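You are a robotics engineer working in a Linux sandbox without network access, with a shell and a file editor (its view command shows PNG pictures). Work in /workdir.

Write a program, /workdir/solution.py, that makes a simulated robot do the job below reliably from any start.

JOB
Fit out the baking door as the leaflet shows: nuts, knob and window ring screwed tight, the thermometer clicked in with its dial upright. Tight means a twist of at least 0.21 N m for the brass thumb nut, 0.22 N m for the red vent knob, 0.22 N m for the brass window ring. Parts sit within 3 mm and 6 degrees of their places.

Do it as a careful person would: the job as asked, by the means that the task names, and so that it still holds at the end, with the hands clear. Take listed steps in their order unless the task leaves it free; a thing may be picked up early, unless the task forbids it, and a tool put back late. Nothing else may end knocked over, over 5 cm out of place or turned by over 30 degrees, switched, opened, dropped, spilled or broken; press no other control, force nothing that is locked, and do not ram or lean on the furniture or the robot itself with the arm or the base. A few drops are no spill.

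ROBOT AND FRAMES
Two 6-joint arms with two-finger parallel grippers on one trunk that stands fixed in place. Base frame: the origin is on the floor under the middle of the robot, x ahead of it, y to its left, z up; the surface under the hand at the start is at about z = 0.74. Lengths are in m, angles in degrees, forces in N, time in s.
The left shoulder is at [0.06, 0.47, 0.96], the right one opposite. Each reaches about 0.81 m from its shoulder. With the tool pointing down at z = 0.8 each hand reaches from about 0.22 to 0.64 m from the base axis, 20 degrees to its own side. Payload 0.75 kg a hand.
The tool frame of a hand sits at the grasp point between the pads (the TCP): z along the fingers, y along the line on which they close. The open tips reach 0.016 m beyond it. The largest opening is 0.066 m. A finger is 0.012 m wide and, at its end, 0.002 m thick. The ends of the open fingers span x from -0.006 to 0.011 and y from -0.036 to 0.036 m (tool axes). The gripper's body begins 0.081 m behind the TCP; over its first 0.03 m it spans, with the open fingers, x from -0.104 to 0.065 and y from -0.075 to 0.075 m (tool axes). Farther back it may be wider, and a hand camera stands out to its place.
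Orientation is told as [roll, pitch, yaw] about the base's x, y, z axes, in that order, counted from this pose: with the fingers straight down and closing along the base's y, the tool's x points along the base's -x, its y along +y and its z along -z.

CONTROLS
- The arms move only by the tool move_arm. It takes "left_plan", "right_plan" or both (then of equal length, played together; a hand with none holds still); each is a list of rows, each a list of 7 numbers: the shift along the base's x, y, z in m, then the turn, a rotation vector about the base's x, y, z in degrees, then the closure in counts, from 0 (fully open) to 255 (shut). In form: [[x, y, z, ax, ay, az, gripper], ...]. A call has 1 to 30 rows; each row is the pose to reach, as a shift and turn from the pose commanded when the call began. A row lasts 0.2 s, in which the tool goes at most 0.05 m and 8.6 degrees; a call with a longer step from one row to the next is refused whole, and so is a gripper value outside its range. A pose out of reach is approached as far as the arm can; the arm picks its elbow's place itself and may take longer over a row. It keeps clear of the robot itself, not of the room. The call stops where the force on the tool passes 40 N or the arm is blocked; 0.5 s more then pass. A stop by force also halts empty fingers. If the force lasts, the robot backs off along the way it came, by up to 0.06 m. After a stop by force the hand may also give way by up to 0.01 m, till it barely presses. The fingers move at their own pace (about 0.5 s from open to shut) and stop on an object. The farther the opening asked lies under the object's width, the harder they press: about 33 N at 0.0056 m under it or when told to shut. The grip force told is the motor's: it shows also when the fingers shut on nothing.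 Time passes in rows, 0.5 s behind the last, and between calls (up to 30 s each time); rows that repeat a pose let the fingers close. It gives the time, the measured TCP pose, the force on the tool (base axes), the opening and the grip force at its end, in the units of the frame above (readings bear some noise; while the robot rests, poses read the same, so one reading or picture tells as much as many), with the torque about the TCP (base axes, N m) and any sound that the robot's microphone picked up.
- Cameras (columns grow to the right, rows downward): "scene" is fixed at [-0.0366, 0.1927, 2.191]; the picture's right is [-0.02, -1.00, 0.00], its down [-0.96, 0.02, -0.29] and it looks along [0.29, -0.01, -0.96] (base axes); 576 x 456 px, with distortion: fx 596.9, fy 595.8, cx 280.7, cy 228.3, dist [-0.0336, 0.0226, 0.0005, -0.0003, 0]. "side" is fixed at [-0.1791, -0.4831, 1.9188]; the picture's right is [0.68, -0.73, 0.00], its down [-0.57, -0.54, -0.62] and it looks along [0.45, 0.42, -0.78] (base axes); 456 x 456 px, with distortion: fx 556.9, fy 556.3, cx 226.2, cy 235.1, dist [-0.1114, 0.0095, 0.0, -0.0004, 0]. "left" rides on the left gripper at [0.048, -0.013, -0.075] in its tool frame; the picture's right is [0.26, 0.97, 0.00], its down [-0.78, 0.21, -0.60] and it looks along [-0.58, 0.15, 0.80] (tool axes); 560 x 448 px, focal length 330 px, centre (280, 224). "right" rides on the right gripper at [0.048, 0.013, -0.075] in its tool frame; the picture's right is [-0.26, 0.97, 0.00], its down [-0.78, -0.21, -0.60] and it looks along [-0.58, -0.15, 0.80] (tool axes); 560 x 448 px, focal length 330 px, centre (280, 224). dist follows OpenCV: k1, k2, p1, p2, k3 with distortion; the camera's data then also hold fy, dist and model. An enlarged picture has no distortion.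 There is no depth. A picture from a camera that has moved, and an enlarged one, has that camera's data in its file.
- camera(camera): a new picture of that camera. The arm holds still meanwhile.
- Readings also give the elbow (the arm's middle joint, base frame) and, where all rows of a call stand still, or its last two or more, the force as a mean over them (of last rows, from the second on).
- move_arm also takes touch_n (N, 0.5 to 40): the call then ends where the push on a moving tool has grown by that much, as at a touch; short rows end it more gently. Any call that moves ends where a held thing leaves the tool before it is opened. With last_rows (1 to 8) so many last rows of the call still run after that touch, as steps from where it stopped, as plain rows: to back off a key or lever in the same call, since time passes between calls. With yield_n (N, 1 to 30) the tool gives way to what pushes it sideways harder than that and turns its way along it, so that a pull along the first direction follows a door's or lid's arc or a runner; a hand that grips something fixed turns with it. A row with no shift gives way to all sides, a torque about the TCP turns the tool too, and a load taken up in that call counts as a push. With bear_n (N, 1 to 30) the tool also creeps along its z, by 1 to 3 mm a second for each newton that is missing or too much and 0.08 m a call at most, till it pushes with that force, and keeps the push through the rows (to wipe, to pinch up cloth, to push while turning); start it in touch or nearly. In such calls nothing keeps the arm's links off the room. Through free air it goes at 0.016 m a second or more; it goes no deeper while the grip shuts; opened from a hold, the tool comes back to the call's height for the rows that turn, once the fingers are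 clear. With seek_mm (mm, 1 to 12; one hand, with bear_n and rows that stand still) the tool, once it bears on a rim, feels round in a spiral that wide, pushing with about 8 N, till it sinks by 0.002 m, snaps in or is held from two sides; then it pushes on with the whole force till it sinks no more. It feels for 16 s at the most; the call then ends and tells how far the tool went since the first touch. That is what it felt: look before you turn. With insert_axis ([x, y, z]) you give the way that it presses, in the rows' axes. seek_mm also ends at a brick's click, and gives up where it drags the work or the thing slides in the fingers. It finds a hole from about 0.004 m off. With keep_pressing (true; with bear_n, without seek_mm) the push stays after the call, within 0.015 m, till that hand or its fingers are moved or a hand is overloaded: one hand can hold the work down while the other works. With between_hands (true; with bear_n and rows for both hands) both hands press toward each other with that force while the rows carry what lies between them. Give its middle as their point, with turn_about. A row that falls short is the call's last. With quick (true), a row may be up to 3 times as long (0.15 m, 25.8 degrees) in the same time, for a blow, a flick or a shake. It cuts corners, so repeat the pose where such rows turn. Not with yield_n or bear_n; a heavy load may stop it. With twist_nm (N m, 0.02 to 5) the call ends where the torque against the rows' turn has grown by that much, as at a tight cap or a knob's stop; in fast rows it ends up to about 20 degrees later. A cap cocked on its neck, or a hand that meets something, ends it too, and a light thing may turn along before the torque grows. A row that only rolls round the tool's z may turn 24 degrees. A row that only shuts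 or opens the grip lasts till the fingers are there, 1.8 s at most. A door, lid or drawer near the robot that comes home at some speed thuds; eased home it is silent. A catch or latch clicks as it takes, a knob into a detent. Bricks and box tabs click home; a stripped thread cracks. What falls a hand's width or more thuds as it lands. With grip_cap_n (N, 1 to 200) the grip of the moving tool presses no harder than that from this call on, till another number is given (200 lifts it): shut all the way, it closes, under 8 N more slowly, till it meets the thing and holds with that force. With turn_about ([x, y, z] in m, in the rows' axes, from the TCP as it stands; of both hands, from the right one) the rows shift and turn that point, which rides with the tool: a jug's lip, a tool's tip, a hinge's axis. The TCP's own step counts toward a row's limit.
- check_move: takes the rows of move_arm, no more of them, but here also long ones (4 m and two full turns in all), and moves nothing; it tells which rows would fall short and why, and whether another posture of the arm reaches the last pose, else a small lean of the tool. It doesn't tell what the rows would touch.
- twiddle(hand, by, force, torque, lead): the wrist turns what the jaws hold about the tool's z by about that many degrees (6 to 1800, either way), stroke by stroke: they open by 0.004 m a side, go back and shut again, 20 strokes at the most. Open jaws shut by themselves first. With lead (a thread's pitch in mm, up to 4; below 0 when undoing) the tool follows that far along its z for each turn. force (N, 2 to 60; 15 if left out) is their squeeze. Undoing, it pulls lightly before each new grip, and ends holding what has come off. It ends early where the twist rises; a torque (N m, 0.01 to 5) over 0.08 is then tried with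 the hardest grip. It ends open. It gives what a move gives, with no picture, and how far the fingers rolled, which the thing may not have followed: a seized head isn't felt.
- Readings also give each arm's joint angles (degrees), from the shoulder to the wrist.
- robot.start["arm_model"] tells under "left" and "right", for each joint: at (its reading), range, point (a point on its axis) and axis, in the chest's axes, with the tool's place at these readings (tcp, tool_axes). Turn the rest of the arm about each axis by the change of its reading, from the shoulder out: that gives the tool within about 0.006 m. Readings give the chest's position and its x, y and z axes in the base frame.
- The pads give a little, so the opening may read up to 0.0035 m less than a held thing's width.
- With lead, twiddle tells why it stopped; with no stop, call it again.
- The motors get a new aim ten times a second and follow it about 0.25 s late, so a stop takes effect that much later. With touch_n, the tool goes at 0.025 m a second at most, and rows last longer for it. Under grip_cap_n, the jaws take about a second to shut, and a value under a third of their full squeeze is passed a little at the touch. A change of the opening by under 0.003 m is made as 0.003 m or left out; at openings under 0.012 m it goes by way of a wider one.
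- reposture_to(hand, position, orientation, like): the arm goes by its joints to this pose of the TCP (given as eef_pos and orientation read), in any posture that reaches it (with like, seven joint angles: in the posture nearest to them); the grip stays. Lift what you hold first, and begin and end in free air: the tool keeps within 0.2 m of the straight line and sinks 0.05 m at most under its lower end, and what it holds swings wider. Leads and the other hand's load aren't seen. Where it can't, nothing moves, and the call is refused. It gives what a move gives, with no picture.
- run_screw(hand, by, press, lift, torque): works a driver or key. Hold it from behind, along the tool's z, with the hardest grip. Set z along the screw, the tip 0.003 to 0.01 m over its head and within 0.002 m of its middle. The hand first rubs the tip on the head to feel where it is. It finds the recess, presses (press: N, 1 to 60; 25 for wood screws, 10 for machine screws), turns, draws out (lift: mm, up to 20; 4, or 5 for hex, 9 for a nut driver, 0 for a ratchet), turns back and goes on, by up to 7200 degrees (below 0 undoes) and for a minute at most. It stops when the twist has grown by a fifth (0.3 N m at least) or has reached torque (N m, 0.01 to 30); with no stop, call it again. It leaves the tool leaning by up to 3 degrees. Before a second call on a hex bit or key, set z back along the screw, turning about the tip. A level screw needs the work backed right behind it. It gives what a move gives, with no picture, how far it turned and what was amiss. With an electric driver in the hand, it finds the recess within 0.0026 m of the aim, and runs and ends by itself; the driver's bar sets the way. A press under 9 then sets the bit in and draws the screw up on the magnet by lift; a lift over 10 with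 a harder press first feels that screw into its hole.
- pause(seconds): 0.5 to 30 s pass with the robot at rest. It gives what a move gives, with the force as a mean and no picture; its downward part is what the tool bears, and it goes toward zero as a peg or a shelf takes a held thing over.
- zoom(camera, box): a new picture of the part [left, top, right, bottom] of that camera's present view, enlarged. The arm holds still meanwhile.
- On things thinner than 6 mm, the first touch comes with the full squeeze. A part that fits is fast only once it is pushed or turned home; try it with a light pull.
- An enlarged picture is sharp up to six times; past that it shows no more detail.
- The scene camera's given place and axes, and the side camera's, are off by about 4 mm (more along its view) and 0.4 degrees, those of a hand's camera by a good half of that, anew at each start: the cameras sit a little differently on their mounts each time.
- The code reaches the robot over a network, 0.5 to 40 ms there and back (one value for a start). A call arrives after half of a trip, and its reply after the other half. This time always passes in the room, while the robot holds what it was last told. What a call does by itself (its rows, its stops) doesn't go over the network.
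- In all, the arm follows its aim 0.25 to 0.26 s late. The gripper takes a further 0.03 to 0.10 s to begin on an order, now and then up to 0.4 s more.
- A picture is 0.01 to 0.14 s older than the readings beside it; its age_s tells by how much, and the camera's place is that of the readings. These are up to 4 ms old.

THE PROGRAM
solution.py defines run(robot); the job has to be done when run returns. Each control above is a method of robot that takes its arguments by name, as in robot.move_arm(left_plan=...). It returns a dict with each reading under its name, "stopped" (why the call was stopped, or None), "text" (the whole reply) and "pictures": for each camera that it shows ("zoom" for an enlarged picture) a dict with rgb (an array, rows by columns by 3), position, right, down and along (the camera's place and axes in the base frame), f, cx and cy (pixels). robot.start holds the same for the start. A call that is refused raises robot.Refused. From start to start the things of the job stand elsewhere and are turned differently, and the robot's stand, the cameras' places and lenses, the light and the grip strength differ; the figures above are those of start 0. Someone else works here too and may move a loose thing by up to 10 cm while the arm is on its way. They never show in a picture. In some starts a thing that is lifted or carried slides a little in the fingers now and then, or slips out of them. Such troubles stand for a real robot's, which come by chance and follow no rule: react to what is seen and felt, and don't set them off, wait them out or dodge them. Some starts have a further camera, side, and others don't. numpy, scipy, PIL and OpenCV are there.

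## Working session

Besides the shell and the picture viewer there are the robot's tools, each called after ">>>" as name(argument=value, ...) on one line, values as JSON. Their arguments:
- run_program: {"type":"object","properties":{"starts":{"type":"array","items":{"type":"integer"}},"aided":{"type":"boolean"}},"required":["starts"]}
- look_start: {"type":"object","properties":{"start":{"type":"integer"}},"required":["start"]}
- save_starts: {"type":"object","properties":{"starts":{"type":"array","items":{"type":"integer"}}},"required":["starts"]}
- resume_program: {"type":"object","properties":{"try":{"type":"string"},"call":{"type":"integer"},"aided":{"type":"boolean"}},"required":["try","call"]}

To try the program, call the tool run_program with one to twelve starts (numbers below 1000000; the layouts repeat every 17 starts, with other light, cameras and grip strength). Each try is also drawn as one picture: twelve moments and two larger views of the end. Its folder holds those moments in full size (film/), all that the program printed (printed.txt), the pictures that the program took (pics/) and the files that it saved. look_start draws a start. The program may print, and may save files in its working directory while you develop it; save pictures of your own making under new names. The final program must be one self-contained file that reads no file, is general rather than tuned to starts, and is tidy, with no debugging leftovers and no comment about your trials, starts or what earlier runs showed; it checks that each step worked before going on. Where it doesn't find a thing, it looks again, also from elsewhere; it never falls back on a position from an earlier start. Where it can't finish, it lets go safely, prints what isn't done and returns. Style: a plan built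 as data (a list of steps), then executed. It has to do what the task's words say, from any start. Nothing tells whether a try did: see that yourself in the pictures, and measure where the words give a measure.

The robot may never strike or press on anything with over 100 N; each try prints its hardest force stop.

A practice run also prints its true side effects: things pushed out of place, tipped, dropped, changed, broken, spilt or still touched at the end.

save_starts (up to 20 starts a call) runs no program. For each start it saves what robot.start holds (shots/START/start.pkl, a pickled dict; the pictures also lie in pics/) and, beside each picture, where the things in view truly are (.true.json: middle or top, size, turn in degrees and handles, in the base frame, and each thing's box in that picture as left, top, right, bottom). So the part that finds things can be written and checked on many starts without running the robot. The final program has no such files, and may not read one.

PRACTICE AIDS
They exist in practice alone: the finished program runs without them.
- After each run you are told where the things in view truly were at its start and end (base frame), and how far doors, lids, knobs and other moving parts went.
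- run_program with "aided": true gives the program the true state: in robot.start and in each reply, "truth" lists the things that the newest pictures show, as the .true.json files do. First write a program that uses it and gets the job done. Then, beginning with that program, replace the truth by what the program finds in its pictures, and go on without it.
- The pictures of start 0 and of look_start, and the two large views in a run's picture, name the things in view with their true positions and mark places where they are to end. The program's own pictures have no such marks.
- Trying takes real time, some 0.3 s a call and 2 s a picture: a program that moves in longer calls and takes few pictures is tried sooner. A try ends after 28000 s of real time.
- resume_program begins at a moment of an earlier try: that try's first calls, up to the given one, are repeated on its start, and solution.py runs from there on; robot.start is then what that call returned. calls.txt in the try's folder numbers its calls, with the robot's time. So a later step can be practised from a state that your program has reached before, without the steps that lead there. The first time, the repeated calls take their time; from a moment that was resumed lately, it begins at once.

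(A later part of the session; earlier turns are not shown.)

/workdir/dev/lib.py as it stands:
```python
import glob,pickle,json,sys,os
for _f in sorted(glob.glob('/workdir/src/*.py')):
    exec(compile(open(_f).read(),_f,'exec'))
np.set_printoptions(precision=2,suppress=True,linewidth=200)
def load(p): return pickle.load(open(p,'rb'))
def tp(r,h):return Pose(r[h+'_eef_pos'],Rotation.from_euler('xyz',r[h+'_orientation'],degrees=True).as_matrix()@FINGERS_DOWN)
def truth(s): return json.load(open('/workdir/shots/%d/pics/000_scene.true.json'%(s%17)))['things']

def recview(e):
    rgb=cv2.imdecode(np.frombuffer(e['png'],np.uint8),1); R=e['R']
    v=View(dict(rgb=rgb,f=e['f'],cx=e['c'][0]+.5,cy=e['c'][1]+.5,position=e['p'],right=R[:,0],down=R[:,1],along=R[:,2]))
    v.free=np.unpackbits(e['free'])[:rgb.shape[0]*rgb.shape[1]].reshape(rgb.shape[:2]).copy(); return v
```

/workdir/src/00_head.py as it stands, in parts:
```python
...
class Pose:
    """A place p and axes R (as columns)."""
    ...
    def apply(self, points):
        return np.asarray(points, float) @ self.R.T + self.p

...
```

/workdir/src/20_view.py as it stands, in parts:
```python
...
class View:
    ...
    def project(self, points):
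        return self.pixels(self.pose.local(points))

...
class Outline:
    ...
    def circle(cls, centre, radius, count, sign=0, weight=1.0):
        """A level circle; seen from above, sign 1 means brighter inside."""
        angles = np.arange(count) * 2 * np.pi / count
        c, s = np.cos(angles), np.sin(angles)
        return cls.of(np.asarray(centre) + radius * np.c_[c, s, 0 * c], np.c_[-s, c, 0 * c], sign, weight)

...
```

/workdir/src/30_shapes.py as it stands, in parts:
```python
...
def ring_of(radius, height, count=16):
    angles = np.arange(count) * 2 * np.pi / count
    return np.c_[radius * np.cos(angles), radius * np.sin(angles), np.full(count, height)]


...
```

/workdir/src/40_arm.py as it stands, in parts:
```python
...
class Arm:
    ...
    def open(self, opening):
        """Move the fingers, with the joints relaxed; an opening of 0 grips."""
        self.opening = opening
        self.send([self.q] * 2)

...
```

```bash
cd /workdir; cat dev/ev.py; for s in 68 70 79 80 82; do echo "== $s"; grep -n -B6 -A3 "TROUBLE" runs/017_start$s/dev.txt | cut -c1-260; done
```

```text
import glob,re,sys
for f in sorted(glob.glob('runs/%s_*/dev.txt'%sys.argv[1])):
    out=[];step=None
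    for l in open(f):
        b=l.split('] ',1)[-1].strip()
        if b.startswith('====='): step=b[6:].split(' real')[0];out.append([step.replace('fit ','').replace(' 0',''),[]])
        elif not out: continue
        elif b.startswith('take'): m=re.match(r'take (.*?) (left|right) (\S+) (\S+) (\S+) .*tilt (\d+)',b);out[-1][1].append(m[2][0]+m[4]+('t'+m[6] if int(m[6])>20 else ''))
        elif b.startswith('lowered'): out[-1][1].append('L%.0f'%float(b.split()[1]))
        elif b.startswith('seated') and step.startswith('fit'): out[-1][1].append('h%.0f'%float(b.split()[-1]) if 'True' in b else 'h?')
        elif b.startswith('look_again'): out[-1][1].append('AGAIN')
        elif b.startswith('search'): out[-1][1].append('SEARCH')
        elif b.startswith('TROUBLE'): out[-1][1].append('!!'+b[8:50])
        elif 'heard' in b: out[-1][1].append(re.search(r"heard: ([^']*)",b)[1])
        elif b.startswith('locate sight_loose') and float(re.search(r'share (\S+)',b)[1])<.6: out[-1][1].append('sh'+re.search(r'share (\S+)',b)[1])
        elif b.startswith('door') and ('False' in b or max(abs(float(x)) for x in re.findall(r'-?\d+\.\d*',b)[:3])>2) and 'calib' not in step: out[-1][1].append('DOOR'+b.split()[2][0]+'%.0f'%max(abs(float(x)) for x in re.findall(r'-?\d+\.\d*',b)[:3]))
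    print(f.split('/')[1][9:],'; '.join(s.split()[-1]+' '+' '.join(e) for s,e in out if e))
== 68
424-[423 704]   settle [-0.16 -0.01  1.19] [-0.32  1.14  0.08] q [ 13.  29. 105.  -0.  45. -82.]
425-[424 705]   slide [ -0.08  -0.01 -15.32] went [ -0.72   0.67 -14.64  -0.01  -0.    -0.01] F [ 2.6 -0.4  3.7]
426-[425 706]   slide [ 0.28 -0.34 -2.18] went [-0.5  -0.3  -2.11 -0.01  0.1  -0.  ] F [ 1.1 -0.1  4.1]
427-[426 707]   open 0 w 29.4 33.0 went [-0.  -0.  -0.2 -0.  -0.  -0. ]
428-[426 707] put [-15.   0.  68.] yaw -90 tilt 0
429-[427 709]   TEXT move_arm stopped in row 6 (left hand): the held thing left the tool; the commanded pose is now the measured one |  | ['stopped in row 6 (left hand): the held thing left the tool; the commanded pose is now the measured one']
430:[427 709] TROUBLE the left arm stopped in row 6 (left hand): the held thing left the tool; the commanded pose is now the measured one ['fit', 'fetch', 'put', 'hover', 'travel', 'rise', 'glide', 'drive', 'send', 'follow']
431-[427 709] ===== fit handle bar 1 real 2484
432-[428 710]   open 14 w 14.1 0.0 went [0.   0.2  0.   0.1  0.01 0.  ]
433-[429 711]   glide l z 897.1 miss [ 0.9   0.87  3.25  0.21 -0.28 -0.02] w 14.1
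== 70
408-[408 718]   glide l z 785.9 miss [ 0.84  0.48  0.95 -0.05 -0.05 -0.14] w 44.0
409-[409 720]   settle [ 0.72 -0.23  0.66] [-0.03 -0.15 -0.33] q [-23.  46.  73.   4.  65. -34.]
410-[410 721]   slide [  0.36  -0.11 -15.99] went [ -0.2    0.09 -16.8    0.01   0.17  -0.  ] F [-2.6  0.5  2.8]
411-[411 722]   open 0 w 29.2 33.0 went [ 0.12 -0.49 -0.47 -0.1  -0.02  0.01]
412-[411 722] put [-15.  -0.  68.] yaw -90 tilt 0
413-[412 724]   TEXT move_arm stopped in row 6 (left hand): the held thing left the tool; the commanded pose is now the measured one |  | ['stopped in row 6 (left hand): the held thing left the tool; the commanded pose is now the measured one']
414:[412 724] TROUBLE the left arm stopped in row 6 (left hand): the held thing left the tool; the commanded pose is now the measured one ['fit', 'fetch', 'put', 'hover', 'travel', 'rise', 'glide', 'drive', 'send', 'follow']
415-[412 724] ===== fit handle bar 1 real 2794
416-[413 725]   open 14 w 14.0 0.1 went [-0.29 -0.5   0.03 -0.1  -0.01  0.11]
417-[414 726]   glide l z 901.7 miss [ 0.76 -0.15  2.35 -0.03 -0.22  0.19] w 14.0
== 79
887-[893 1527]   settle [ 0.86  0.48 -0.21] [ 0.33  0.19 -0.24] q [  4.  28. 113.  41.  26. -82.]
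888-[894 1528]   slide [  0.42   0.25 -15.23] went [  1.21   1.05 -14.65   0.04  -0.02   0.02] F [-6.7 -1.   4.1]
889-[895 1529]   slide [-0.18 -0.28 -2.08] went [ 0.81  0.24 -1.1   0.05 -0.27  0.02] F [-3.6 -0.9  4.2]
890-[896 1530]   open 0 w 24.8 33.1 went [ 0.2   0.21  0.1   0.08 -0.06  0.  ]
891-[896 1530] put [-100.   -0.   32.] yaw 0 tilt 0
892-[897 1532]   TEXT move_arm stopped in row 7 (right hand): the held thing left the tool; the commanded pose is now the measured one |  | ['heard: thud', 'stopped in row 7 (right hand): the held thing left the tool; the commanded pose is now the measured one
893:[897 1532] TROUBLE the right arm stopped in row 7 (right hand): the held thing left the tool; the commanded pose is now the measured one ['fit', 'fetch', 'put', 'hover', 'travel', 'rise', 'glide', 'drive', 'send', 'follow']
894-[897 1532] ===== fit vent disc 1 real 6746
895-[898 1533]   open 14 w 14.1 0.1 went [-0.1   0.1   0.    0.06  0.07  0.04]
896-[899 1534]   glide r z 910.8 miss [-0.17 -0.21  1.14 -0.04 -0.28 -0.17] w 14.1
== 80
725-[767 1396]   settle [-0.65 -0.06 -1.09] [-0.13  0.03 -0.16] q [-58.  31.  95.  -1.  55.  -1.]
726-[768 1397]   slide [ -0.34  -0.04 -16.1 ] went [  0.13  -0.21 -15.7   -0.09  -0.04  -0.03] F [ 1.7 -3.3  3.6]
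727-[769 1398]   slide [-0.4   0.07 -1.9 ] went [-0.51  1.   -2.5  -0.    0.   -0.01] F [ 1.4 -2.6  3.3]
728-[770 1399]   open 0 w 25.5 31.2 went [-0.5  -0.49  0.09  0.03  0.14 -0.1 ]
729-[770 1399] put [-100.   -0.   32.] yaw -0 tilt 0
730-[771 1401]   TEXT move_arm stopped in row 6 (left hand): the held thing left the tool; the commanded pose is now the measured one |  | ['stopped in row 6 (left hand): the held thing left the tool; the commanded pose is now the measured one']
731:[771 1401] TROUBLE the left arm stopped in row 6 (left hand): the held thing left the tool; the commanded pose is now the measured one ['fit', 'fetch', 'put', 'hover', 'travel', 'rise', 'glide', 'drive', 'send', 'follow']
732-[771 1401] ===== fit vent disc 1 real 5940
733-[772 1402]   open 14 w 13.9 0.0 went [-0.7  -0.48  0.09 -0.16  0.25  0.  ]
734-[773 1403]   glide l z 904.7 miss [ 0.52 -0.31  1.61 -0.26 -0.15 -0.04] w 13.9
== 82
483-[499 900]   settle [ 0.08 -0.16  0.42] [ 0.08  0.04 -0.37] q [-7. 46. 72.  0. 60.  5.]
484-[500 901]   slide [  0.04  -0.08 -16.2 ] went [  0.69   0.76 -16.62   0.     0.     0.01] F [1.9 0.4 3.7]
485-[501 902]   slide [-0.31 -0.46 -1.08] went [-0.1   0.21 -0.41  0.08 -0.12  0.  ] F [2.8 0.  3.7]
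486-[502 903]   open 0 w 29.2 32.8 went [ 0.1  0.2 -0.1  0.  -0.   0.1]
487-[502 903] put [-15.  -0.  68.] yaw 90 tilt 0
488-[503 905]   TEXT move_arm stopped in row 7 (left hand): the held thing left the tool; the commanded pose is now the measured one |  | ['stopped in row 7 (left hand): the held thing left the tool; the commanded pose is now the measured one']
489:[503 905] TROUBLE the left arm stopped in row 7 (left hand): the held thing left the tool; the commanded pose is now the measured one ['fit', 'fetch', 'put', 'hover', 'travel', 'rise', 'glide', 'drive', 'send', 'follow']
490-[503 905] ===== fit handle bar 1 real 3404
491-[504 906]   open 14 w 14.0 0.0 went [ 0.1   0.11 -0.    0.1  -0.02  0.  ]
492-[505 908]   glide l z 913.6 miss [-0.    0.08  1.34  0.06 -0.22 -0.08] w 14.0
--
758-[799 1404]   settle [ 0.69 -0.32 -0.4 ] [-0.16  0.16  0.16] q [  38.   45.   83.   30.   70. -130.]
759-[800 1406]   slide [  0.34  -0.17 -15.41] went [ -0.05  -0.03 -14.77   0.1   -0.03   0.05] F [-6.4 -5.3  3.3]
760-[801 1406]   slide [ 0.37 -0.15 -2.13] went [ 0.28  0.81 -1.61  0.16 -0.07 -0.  ] F [-8.3 -7.9  4.7]
761-[802 1408]   open 0 w 25.4 32.6 went [ 0.31 -0.    0.2  -0.08  0.04  0.05]
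762-[802 1408] put [-100.   -0.   32.] yaw -90 tilt 0
763-[803 1410]   TEXT move_arm stopped in row 6 (right hand): the held thing left the tool; the commanded pose is now the measured one |  | ['stopped in row 6 (right hand): the held thing left the tool; the commanded pose is now the measured one']
764:[803 1410] TROUBLE the right arm stopped in row 6 (right hand): the held thing left the tool; the commanded pose is now the measured one ['fit', 'fetch', 'put', 'hover', 'travel', 'rise', 'glide', 'drive', 'send', 'follow']
765-[803 1410] ===== fit vent disc 1 real 6097
766-[804 1411]   open 14 w 14.0 0.1 went [-0.1 -0.  -0.1  0.   0.   0. ]
767-[805 1412]   glide r z 903.1 miss [ 0.71  0.57  3.01  0.24 -0.31 -0.1 ] w 14.0
```

View /workdir/runs/017_start83/film.png

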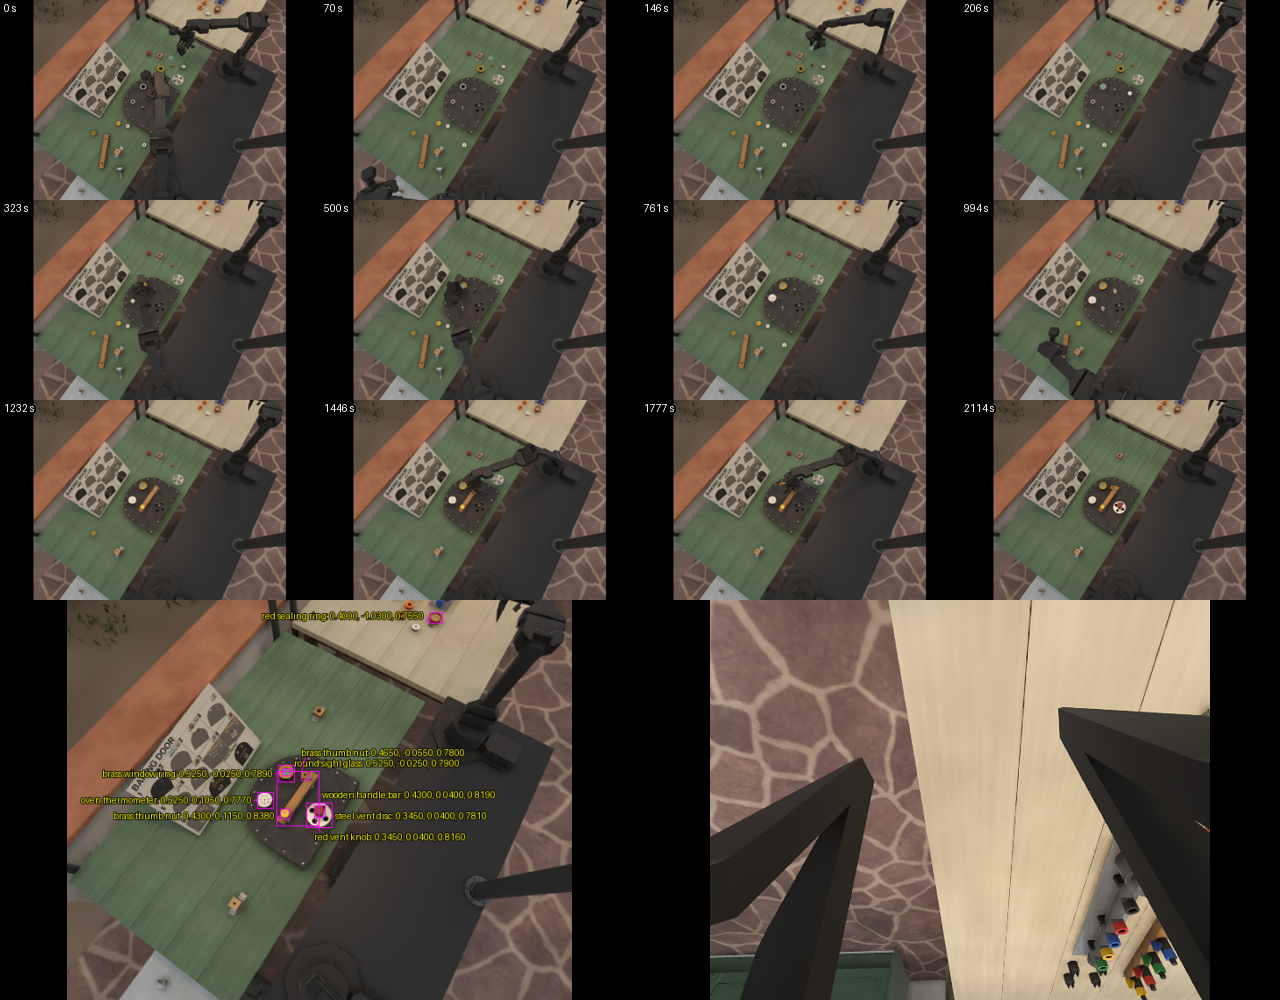

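```bash
cd /workdir; python3 dev/ev.py 017 | cut -c1-1100; n=$(grep -n "===== fit right thumb nut 0" runs/017_start83/dev.txt | cut -d: -f1); sed -n "$n,$((n+75))p" runs/017_start83/dev.txt | cut -c1-250
```

```text
68 glass l16 L-1 h-3; bush r8 L-0 l0 L-1 h-0; ring l24 L5 h6; thermometer l90t64 L-1 l48t90 L26 h25; thermometer L24 snap; spacer l0 L0 h-0; spacer l0 L0 h0; bar l0 !!the left arm stopped in row 6 (left hand):; 1 l0 L-0 h0; nut l0 L8 h9; nut l0 L9 h8; disc l8 L2 h-0; collar r40 L0 h0; knob r36 L10 h8
69 glass r36 L-0 l0 L-0 h4 h-2; bush r8 L-0 l0 L-0 h-1; ring r8 L0 l0 L9 h7; thermometer l56t90 sh0.58 L28 h27; thermometer L27 snap; spacer l0 L0 h1; spacer l24 L0 h-1; bar l0 L16 h1; nut l0 L8 h9; nut l0 L7 h8; disc l24 L-0 h-0; collar l0 L-1 h-1; knob r36 L8 h9
70 glass r16 L-1 h-0; bush r0 L-1 l16 L2 h-2; ring r16 L7 h6; thermometer l48t90 L20 h20; thermometer L18 snap; spacer l0 L0 h0; spacer l16 L-0 h0; bar l0 !!the left arm stopped in row 6 (left hand):; 1 l0 L-0 h1; nut l0 L8 h9; nut l16 L8 h8; disc r0 L-1 h0; collar r0 sh0.54 L1 h-1; knob r32 L7 h9
72 glass r24 L0 h-0; bush r0 L-0 l0 L0 h1; ring l32 L5 h6; thermometer l90t90 L0 l44t90 L27 h27; thermometer L21 snap; spacer l0 L-0 h0; spacer l0 L-1 h1; bar l0 L0 h1; nut l0 L9 h8; nut l24 L8 h8; disc r16 L-0 h-0; collar r44 r48 L1 l0 sh0.48 L-1 h-1; knob r16 L8 h10
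75 glass r8 L-1 h-1; bush r24 L-0 h-0; ring r8 L6 h7; thermometer l56t90 L26 h26; thermometer L27 snap; spacer l0 L-0 h0; spacer l24 L0 h-1; bar l8 L-0 h-0; nut l0 L8 h8; nut l24 L8 h8; disc r0 L-3 h-0; collar r-16 L-0 h1; knob r0 L8 h9
77 glass r-48t90 sh0.33 sh0.45 sh0.23 sh0.25 sh0.23 AGAIN r32 L1 h-1; bush r0 L-0 l0 L0 h1; ring r32 L9 h6; thermometer l56t90 L27 h26; thermometer L27 snap; spacer l0 L-0 h-1; spacer l0 L-0 h0; bar l0 L-0 h-0; nut l0 L8 h9; nut l8 L8 h9; disc r16 L-1 h-1; collar r16 L-1 h-2; knob r16 L8 h9
78 glass r16 L0 h-1; bush r0 L-0 l8 L1 h-0; ring r16 L6 h6; thermometer l32t64 sh0.25 sh0.33 sh0.35 sh0.34 sh0.36 AGAIN l56t90 L25 h25; thermometer L21 snap; spacer l0 L0 h1; spacer l-8 L0 h0; bar l0 L-0 h0; nut l0 L8 h9; nut l24 L8 h9; disc r0 L-0 h-0; collar r0 L-1 h-3; knob r36 L8 h9
79 glass r48 L2 h? h-2; bush r32 L0 l16 L1 h-0; ring r0 L0 l44 L10 h6; thermometer l16 L26 h26; thermometer L22 snap; spacer l0 L-0 h-0; spacer l16 L1 h-0; bar l16 L1 h0; nut l0 L8 h9; nut l16 L8 h9; disc r24 thud !!the right arm stopped in row 7 (right hand; 1 r24 L0 h-0; collar r24 L0 h-1; knob r24 L8 h9
80 glass r32 L4 L-0 h-2; bush r0 L-0 l0 L-0 h-1; ring r40 L5 h7; thermometer l36t64 L27 h27; thermometer L25 snap; spacer l0 L0 h0; spacer l0 L0 h-0; bar l0 L0 h1; nut l0 L8 h8; nut l24 L10 h8; disc r16 L2 h-0 h-1 h-1 h-1 l0 !!the left arm stopped in row 6 (left hand):; 1 l0 L-0 h-0; collar r16 L-1 h-2; knob r16 L8 h9
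82 glass r48t90 sh0.32 sh0.39 sh0.39 sh0.32 sh0.32 AGAIN r16 L-1 l16 L2 h-2; bush r0 L-1 l0 L1 h1; ring r24 L-0 l16 L5 h7; thermometer l56t90 L25 h25; thermometer L25 snap; spacer l0 L-0 h0; spacer l0 L-0 h0; bar l0 !!the left arm stopped in row 7 (left hand):; 1 l0 L18 h1; nut l0 L8 h8; nut l0 L8 h8; disc r32 !!the right arm stopped in row 6 (right hand; 1 r32 L-0 h0; collar r32 L0 h-1; knob r32 L8 h9
83 glass r24 L1 h-2; bush r0 L-0 l16 L2 h-1; ring r32 L4 h7; thermometer l90t90 L-1 l44t90 L26 h28 h27; thermometer !!the dial cannot be read ['turn_upright', '; 1 !!the dial cannot be read ['turn_upright', '; 2 !!the dial cannot be read ['turn_upright', '; 3 !!the dial cannot be read ['turn_upright', '; 4 !!the dial cannot be read ['turn_upright', '; thermometer L19 snap; spacer l0 L0 h0; spacer l16 L-0 h0; bar l0 L-0 h0; nut l0 L8 h9; nut l16 !!the left arm stopped in row 5 (left hand):; 1 l16 sh0.56 L-4 h? h-1; nut !!the fingers did not get round the thumb nu; 1 !!the fingers did not close on the thumb nut; disc r8 L-1 h-0; collar r8 L-1 h-1; knob r16 L8 h9
88 glass r32 L1 h-2; bush r40 L-1 l0 L-0 h-1; ring r32 L5 h7; thermometer l90t90 L-0 l44t90 sh0.47 L21 h20; thermometer L19 snap; spacer l-8 L0 h1; spacer l40 L1 h1; bar l0 L0 h1; nut l0 L7 h9; nut l8 L8 h8; disc r16 L-0 h-0; collar r16 L-1 h-2; knob r16 L8 h9
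[769 1233] ===== fit right thumb nut 0 real 4816
[769 1233] take thumb nut left 0 16 0 [618.76 434.84 740.  ] tilt 0
[770 1242]   swing l 1 q [ -5.  34.  75.   1.  52. -12.] miss [-1.32 -1.3  -1.45  0.05  0.32 -0.15]
[771 1244]   glide l z 814.2 miss [ 0.01 -1.12  0.49 -0.    0.11 -0.02] w 65.5
[772 1244] locate sight_loose thumb nut share 0.84 n 98 sc 0.48 d [ 0.08  2.65  1.48  0.01 -0.01 -0.  ] tilt 0.0 T [(array([-15.,  75.,  98.]), -89.0, 0), (array([180., 388.,   8.]), -152.0, 0)]
[773 1245]   glide l z 780.7 miss [ 0.77 -0.96  0.09  0.04  0.1   0.1 ] w 43.7
[775 1249]   settle [-0.02 -0.96 -0.61] [0.04 0.1  0.1 ] q [ -4.  43.  80.   1.  38. -12.]
[776 1250]   slide [ -0.01  -0.48 -14.11] went [ -0.19  -0.08 -14.11  -0.    -0.    -0.01] F [ 2.  -1.1  3.4]
[777 1251]   slide [ 0.08 -0.44 -1.5 ] went [-0.91 -0.01 -2.47 -0.03  0.2  -0.  ] F [-2.2 -0.2  3. ]
[778 1252]   open 0 w 29.2 24.7 went [ 1.21  0.63  0.16  0.22 -0.27 -0.24]
[778 1252] put [-15. -75.  90.] yaw -60 tilt 0
[779 1254]   TEXT move_arm stopped in row 5 (left hand): the held thing left the tool; the commanded pose is now the measured one |  | ['stopped in row 5 (left hand): the held thing left the tool; the commanded pose is now the measured one']
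[779 1254] TROUBLE the left arm stopped in row 5 (left hand): the held thing left the tool; the commanded pose is now the measured one ['fit', 'fetch', 'put', 'hover', 'travel', 'rise', 'glide', 'drive', 'send', 'follow']
[779 1254] ===== fit right thumb nut 1 real 4864
[780 1256]   open 14 w 14.0 0.1 went [-0.   -0.43 -0.01 -0.19 -0.02  0.03]
[781 1257]   glide l z 888.7 miss [ 0.63  0.    2.16 -0.08 -0.21 -0.15] w 14.0
[783 1258]   open 66 w 65.8 0.1 went [-1.57  2.19  3.69 -0.7  -0.06 -0.12]
[784 1260]   glide r z 1053.2 miss [-0.16  0.19  0.89 -0.11 -0.01 -0.01] w 65.8
[786 1265]   swing l 1 q [79. -0. 97. -1. 81. -6.] miss [ 0.44 -0.93  1.52  0.11  0.14  0.15]
[794 1265] survey [0.44 0.05 0.74] 0.3052954467381847 [('thumb nut', array([622., 381., 740.]), 0), ('vent disc', array([ 347., -220.,  740.]), 0), ('collar', array([ 445., -300.,  740.]), 0), ('vent knob', array([ 657., -291.,  740.]), 0), ('holder'
[794 1265] take thumb nut left 345 16 0 [622.22 381.49 740.  ] tilt 0
[795 1275]   swing l 1 q [-9. 36. 71. -3. 54.  1.] miss [-1.52  1.18 -1.74  0.25  0.21  0.17]
[796 1276]   glide l z 814.2 miss [ 0.63  0.42  1.4  -0.18  0.17  0.58] w 66.0
[797 1276] locate sight_loose thumb nut share 0.56 n 67 sc 0.60 d [ 0.7   2.27 -1.13 -0.    0.03  0.  ] tilt 0.0 T [(array([-15.,  75.,  98.]), -89.0, 0), (array([181., 390.,   9.]), -152.0, 1)]
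[798 1278]   glide l z 778.1 miss [-1.73 -0.07 -1.68  0.33  0.33 -0.33] w 43.9
[800 1282]   settle [ 0.72 -0.32  1.12] [ 0.41  0.93 -0.42] q [-9. 45. 78. -4. 38.  2.]
[801 1283]   slide [  0.36  -0.16 -12.39] went [ -0.21  -0.11 -11.69   0.     0.1   -0.01] F [-1.   0.7  3.8]
[802 1284]   slide [ 0.46 -0.1  -2.2 ] went [-0.81  0.1  -3.67  0.02  0.2  -0.  ] F [-5.8  0.4  3.1]
[803 1285]   open 0 w 28.8 24.9 went [ 0.1  -0.12 -0.5  -0.09  0.01  0.07]
[803 1285] put [-15. -75.  90.] yaw -45 tilt 0
[804 1287]   glide l z 887.2 miss [-0.95 -0.74  0.58  0.   -0.01  0.12] w 28.8
[805 1290]   swing l 1 q [-54.  48.  49.  -2.  64.  -1.] miss [-0.55  1.56 -0.7   0.09  0.05 -0.16]
[806 1290] refine sight_held thumb nut share 0.58 n 44 sc 0.65 d [ 0.26 -0.46 -1.37  0.67  0.46  0.03] tilt 0.8 T [(array([-15.,  75.,  98.]), -89.0, 0), (array([-14., -77., 136.]), 110.0, 180)]
[806 1290] locate sight_held thumb nut share 0.57 n 43 sc 0.45 d [ 0.6  -0.85 -1.81  0.4   0.3   0.03] tilt 0.5 T [(array([-15.,  75.,  98.]), -89.0, 0), (array([-14., -77., 136.]), 110.0, 180)]
[807 1290] door left None [0. 0. 0. 0. 0. 0.]
[808 1292]   glide l z 870.5 miss [ 0.18  0.35  2.17 -0.28  0.02  0.17] w 28.8
[810 1295]   glide l z 870.5 miss [ 0.72 -0.8   3.49  0.02 -0.21 -0.29] w 28.8
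[814 1302]   settle [0.84 0.14 0.48] [-0.21 -0.24 -0.54] q [-54.  48.  53.  -2.  59.  -1.]
[815 1303]   slide [ 0.42  0.07 -4.  ] went [ 1.18 -0.53 -3.43 -0.16 -0.12 -0.  ] F [ 0.7 -2.4  2.9]
[816 1304]   slide [-0.19  0.37 -4.  ] went [-0.03  0.78 -3.98  0.08  0.07 -0.01] F [ 2.1 -2.1  2.5]
[817 1305]   slide [-0.17 -0.04 -4.  ] went [-0.33  0.29 -5.17  0.16  0.13 -0.  ] F [-0.9  1.4  3.3]
[818 1306]   slide [ 0.02 -0.21 -4.  ] went [ 0.19 -0.33 -3.54 -0.23 -0.19  0.1 ] F [ 0.8 -2.2  3.3]
[819 1307]   slide [-0.12 -0.   -4.  ] went [-0.22  0.19 -3.28  0.07  0.07 -0.1 ] F [ 0.9 -1.7  3. ]
[820 1308]   slide [ 0.01 -0.11 -4.  ] went [ 0.3  -0.31 -0.73 -0.15 -0.13  0.1 ] F [-2.1  3.2  7.3]
[820 1308] lowered -3.6 miss [-0.34  0.16  3.6 ] [ 0.04 -0.06 -0.62]
[821 1309]   open 44 w 43.7 0.0 went [-0.71 -1.01  1.   -0.12  0.15 -0.17]
[822 1310]   glide l z 883.7 miss [-0.86  0.95 -1.    0.31  0.25  0.17] w 43.7
[823 1310] door left True [-0.01  0.01 -0.09  0.    0.01  0.01]
[824 1310] locate sight_seated thumb nut share 0.39 n 45 sc 0.65 d [-0.73  1.28  2.93  0.01  0.   -0.  ] tilt 0.0 T [(array([-15.,  75.,  98.]), -89.0, 0), (array([-14., -75.,  98.]), 110.0, 180)]
[824 1310] seated right thumb nut False -3.6
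[825 1313]   swing l 1 q [-55.  34.  55.   0.  84.  -8.] miss [-1.26 -0.03  1.25 -0.17 -0.04 -0.21]
[826 1313] door left True [ 0.05  0.25  0.03  0.02 -0.01  0.01]
[827 1313] locate sight_seated thumb nut share 0.57 n 67 sc 0.57 d [-0.77  1.24  2.69  0.03 -0.03  0.  ] tilt 0.0 T [(array([-15.,  75.,  98.]), -89.0, 0), (array([-14., -75.,  98.]), 110.0, 180)]
[827 1313] seated right thumb nut True -0.9
[827 1313] ===== screw right thumb nut 0 real 5042
[827 1313] turning right 200 0 300
[829 1326]   swing l 1 q [79. -0. 97. -1. 81. -6.] miss [ 0.25 -0.39  0.35 -0.02  0.15  0.13]
[831 1336]   swing r 1 q [  51.   50.   45.   -3.   82. -150.] miss [-0.07 -1.85 -1.07 -0.58  0.27 -0.02]
[832 1336] door right True [ 0.17 -0.18  0.18 -0.04  0.01 -0.01]
[833 1336] locate sight_seated thumb nut share 0.47 n 60 sc 0.55 d [ 1.12  0.03 -0.48  0.   -0.05  0.  ] tilt 0.0 T [(array([-15.,  75.,  98.]), -89.0, 0), (array([-14., -75.,  98.]), 110.0, 180)]
[833 1336] seated right thumb nut True -1.4
[834 1338]   glide r z 863.6 miss [-1.06 -0.48 -0.65 -0.18  0.19  0.2 ] w 43.7
[836 1342]   settle [-0.35  0.34  0.16] [-0.16  0.19  0.52] q [  51.   51.   46.   -3.   80. -149.]
[837 1343]   slide [ -0.18   0.17 -13.34] went [ -0.26   0.32 -13.8   -0.02  -0.01  -0.11] F [0.5 0.8 3.1]
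[838 1344]   slide [-0.05  0.01 -1.04] went [-0.1   0.08 -1.51 -0.1  -0.04 -0.01] F [3.  2.7 3.5]
[839 1345]   open 0 w 29.2 25.3 went [ 0.1  -0.2   0.09 -0.09 -0.03 -0.  ]
[839 1345]   grip_at 0 off [-0.08 -0.19 -0.38] [0.05 0.28 0.64]
[840 1350]   twist_by 150 1.5 at 150.0 sum 149 twist 0.014 raw 0.01 lead 0.68 off [ 0.33  0.   -0.9 ] F [0.8 0.6 3.4] w 29.2 z 828.6
[841 1354]   twist_by 150 1.5 at 299.6 sum 299 twist 0.071 raw 0.07 lead 0.44 off [ 0.18 -0.   -0.76] F [-2.  -0.7  2.5] w 29.0 z 828.1
[842 1355]   open 44 w 43.9 0.2 went [ 0.51  0.28 -0.04  0.06 -0.21 -0.11]
[845 1363]   glide r z 847.6 miss [-0.53 -0.54 -1.56 -0.13  0.34 -0.16] w 43.9
[846 1364]   open 0 w 29.0 24.8 went [ 0.5   0.01  0.2  -0.    0.   -0.09]
[846 1364]   grip_at 0 off [-1.23  0.16  1.75] [-0.13  0.34 -0.07]
[847 1370]   twist_by 150 1.5 at 149.3 sum 448 twist 0.06 raw 0.06 lead 0.52 off [-0.77  0.    0.58] F [-5.4 -5.8  3.3] w 28.3 z 827.6
[848 1373]   twist_by 150 0 at 298.5 sum 598 twist 0.027 raw 0.03 lead 0.75 off [-0.77  0.    0.56] F [ 8.8 11.4  6.9] w 28.3 z 827.0
[849 1374]   open 44 w 44.4 0.0 went [ 0.2  -0.09  0.1  -0.02  0.   -0.3 ]
```

```bash
cd /workdir; export OMP_NUM_THREADS=1; grep -n "needle\|turning\|=====.*therm\|seated thermo" runs/017_start83/dev.txt | cut -c1-150 | head -60; cat > /tmp/n1.py <<'EOF'
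exec(open('/workdir/dev/lib.py').read())
R=[e for e in load('/workdir/runs/017_start83/rec.pkl') if e['tag']=='needle']
ims=[]
for e in R[::2][:8]:
    v=recview(e);im=v.rgb.copy();im[v.free==0]=im[v.free==0]//2+np.uint8([0,0,100])
    p=Pose(e['pp'],e['pR']);
    for q in v.project(p.apply(ring_of(.0243,.065,30))):cv2.circle(im,tuple(int(x) for x in q),2,(0,255,0),-1)
    ims.append(cv2.resize(im,(400,320)))
while len(ims)<8:ims.append(ims[0]*0)
cv2.imwrite('/tmp/n1.png',np.vstack([np.hstack(ims[:4]),np.hstack(ims[4:])])[...,::-1])
EOF
python3 /tmp/n1.py
```

```text
153:[153 289] turning left 305 42 35
347:[353 597] ===== fit thermometer 0 real 2282
399:[402 679] locate sight_seated thermometer share 0.61 n 72 sc 0.54 d [ 0.23  2.3   1.62  0.43 -0.02  0.  ] tilt 0.4 T [(array([80., 66., 62.]), 87.
400:[402 679] seated thermometer True 28.0
403:[405 686] locate sight_seated thermometer share 0.67 n 99 sc 0.56 d [-0.08  1.12 -0.97 -0.96  0.18  0.09] tilt 1.0 T [(array([80., 66., 62.]), 87.
404:[405 686] seated thermometer True 27.1
405:[405 686] ===== turn upright thermometer 0 real 2570
406:[405 686] turning left 15 12 110
410:[409 691] locate sight_seated thermometer share 0.70 n 102 sc 0.49 d [ 0.53  0.84 -0.68 -1.19 -0.04  0.  ] tilt 1.2 T [(array([80., 66., 62.]), 87
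411:[409 691] seated thermometer True 26.4
412:[410 691] needle -60.48025656724538
424:[422 717] needle None
425:[423 717] needle None
427:[423 717] ===== turn upright thermometer 1 real 2723
434:[439 731] turning left 30 12 95
438:[444 745] locate sight_seated thermometer share 0.30 n 43 sc 0.49 d [ 1.74 -1.48 -1.2   0.14  0.    0.03] tilt 0.1 T [(array([80., 62., 64.]), -90
439:[444 745] seated thermometer False 26.4
440:[445 745] needle None
441:[446 745] needle None
443:[446 745] ===== turn upright thermometer 2 real 2823
451:[463 761] turning left 0 12 65
455:[468 774] locate sight_seated thermometer share 0.30 n 43 sc 0.67 d [-0.06 -2.09  2.08 -0.13  0.03 -0.  ] tilt 0.1 T [(array([80., 62., 64.]), -90
456:[468 774] seated thermometer False 26.4
457:[469 774] needle None
458:[470 774] needle None
460:[470 774] ===== turn upright thermometer 3 real 2919
467:[486 789] turning left 215 -12 65
471:[491 806] locate sight_seated thermometer share 0.38 n 52 sc 0.63 d [ 0.21 -2.46  6.4   0.12  0.08 -0.01] tilt 0.1 T [(array([80., 62., 64.]), -90
472:[491 806] seated thermometer False 26.4
473:[492 806] needle None
474:[493 806] needle None
476:[493 806] ===== turn upright thermometer 4 real 3027
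483:[509 822] turning left 0 12 90
487:[514 836] locate sight_seated thermometer share 0.33 n 48 sc 0.64 d [ 0.09 -2.05  1.47  0.12  0.03 -0.  ] tilt 0.1 T [(array([80., 62., 64.]), -90
488:[514 836] seated thermometer False 26.4
489:[515 836] needle None
490:[516 836] needle None
492:[516 836] ===== turn upright thermometer 5 real 3138
500:[533 851] turning left 120 -12 55
504:[538 866] locate sight_seated thermometer share 0.29 n 38 sc 0.63 d [ 0.04 -2.18 -4.45 -0.02 -0.16 -0.01] tilt 0.2 T [(array([80., 62., 64.]), -90
505:[538 866] seated thermometer False 26.4
506:[539 866] needle 122.56365230405864
507:[539 866] ===== click thermometer 0 real 3270
512:[544 875] locate sight_seated thermometer share 0.28 n 40 sc 0.58 d [-1.57 -1.34  5.54  0.17  0.3   0.01] tilt 0.3 T [(array([80., 62., 64.]), -90
513:[544 875] seated thermometer False 26.4
529:[559 897] ===== turn upright thermometer 0 real 3400
530:[559 897] turning left 330 12 80
534:[563 901] locate sight_seated thermometer share 0.70 n 102 sc 0.57 d [ 0.58 -0.13  0.7   0.41 -0.03 -0.01] tilt 0.4 T [(array([80., 65., 37.]), -9
535:[563 901] seated thermometer True 0.7
536:[564 901] needle 120.64965353331236
664:[683 1064] turning left 100 0 300
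794:[827 1313] turning right 200 0 300
858:[906 1480] turning right 170 0 275
1280:[1342 1924] turning left 85 0 300
```

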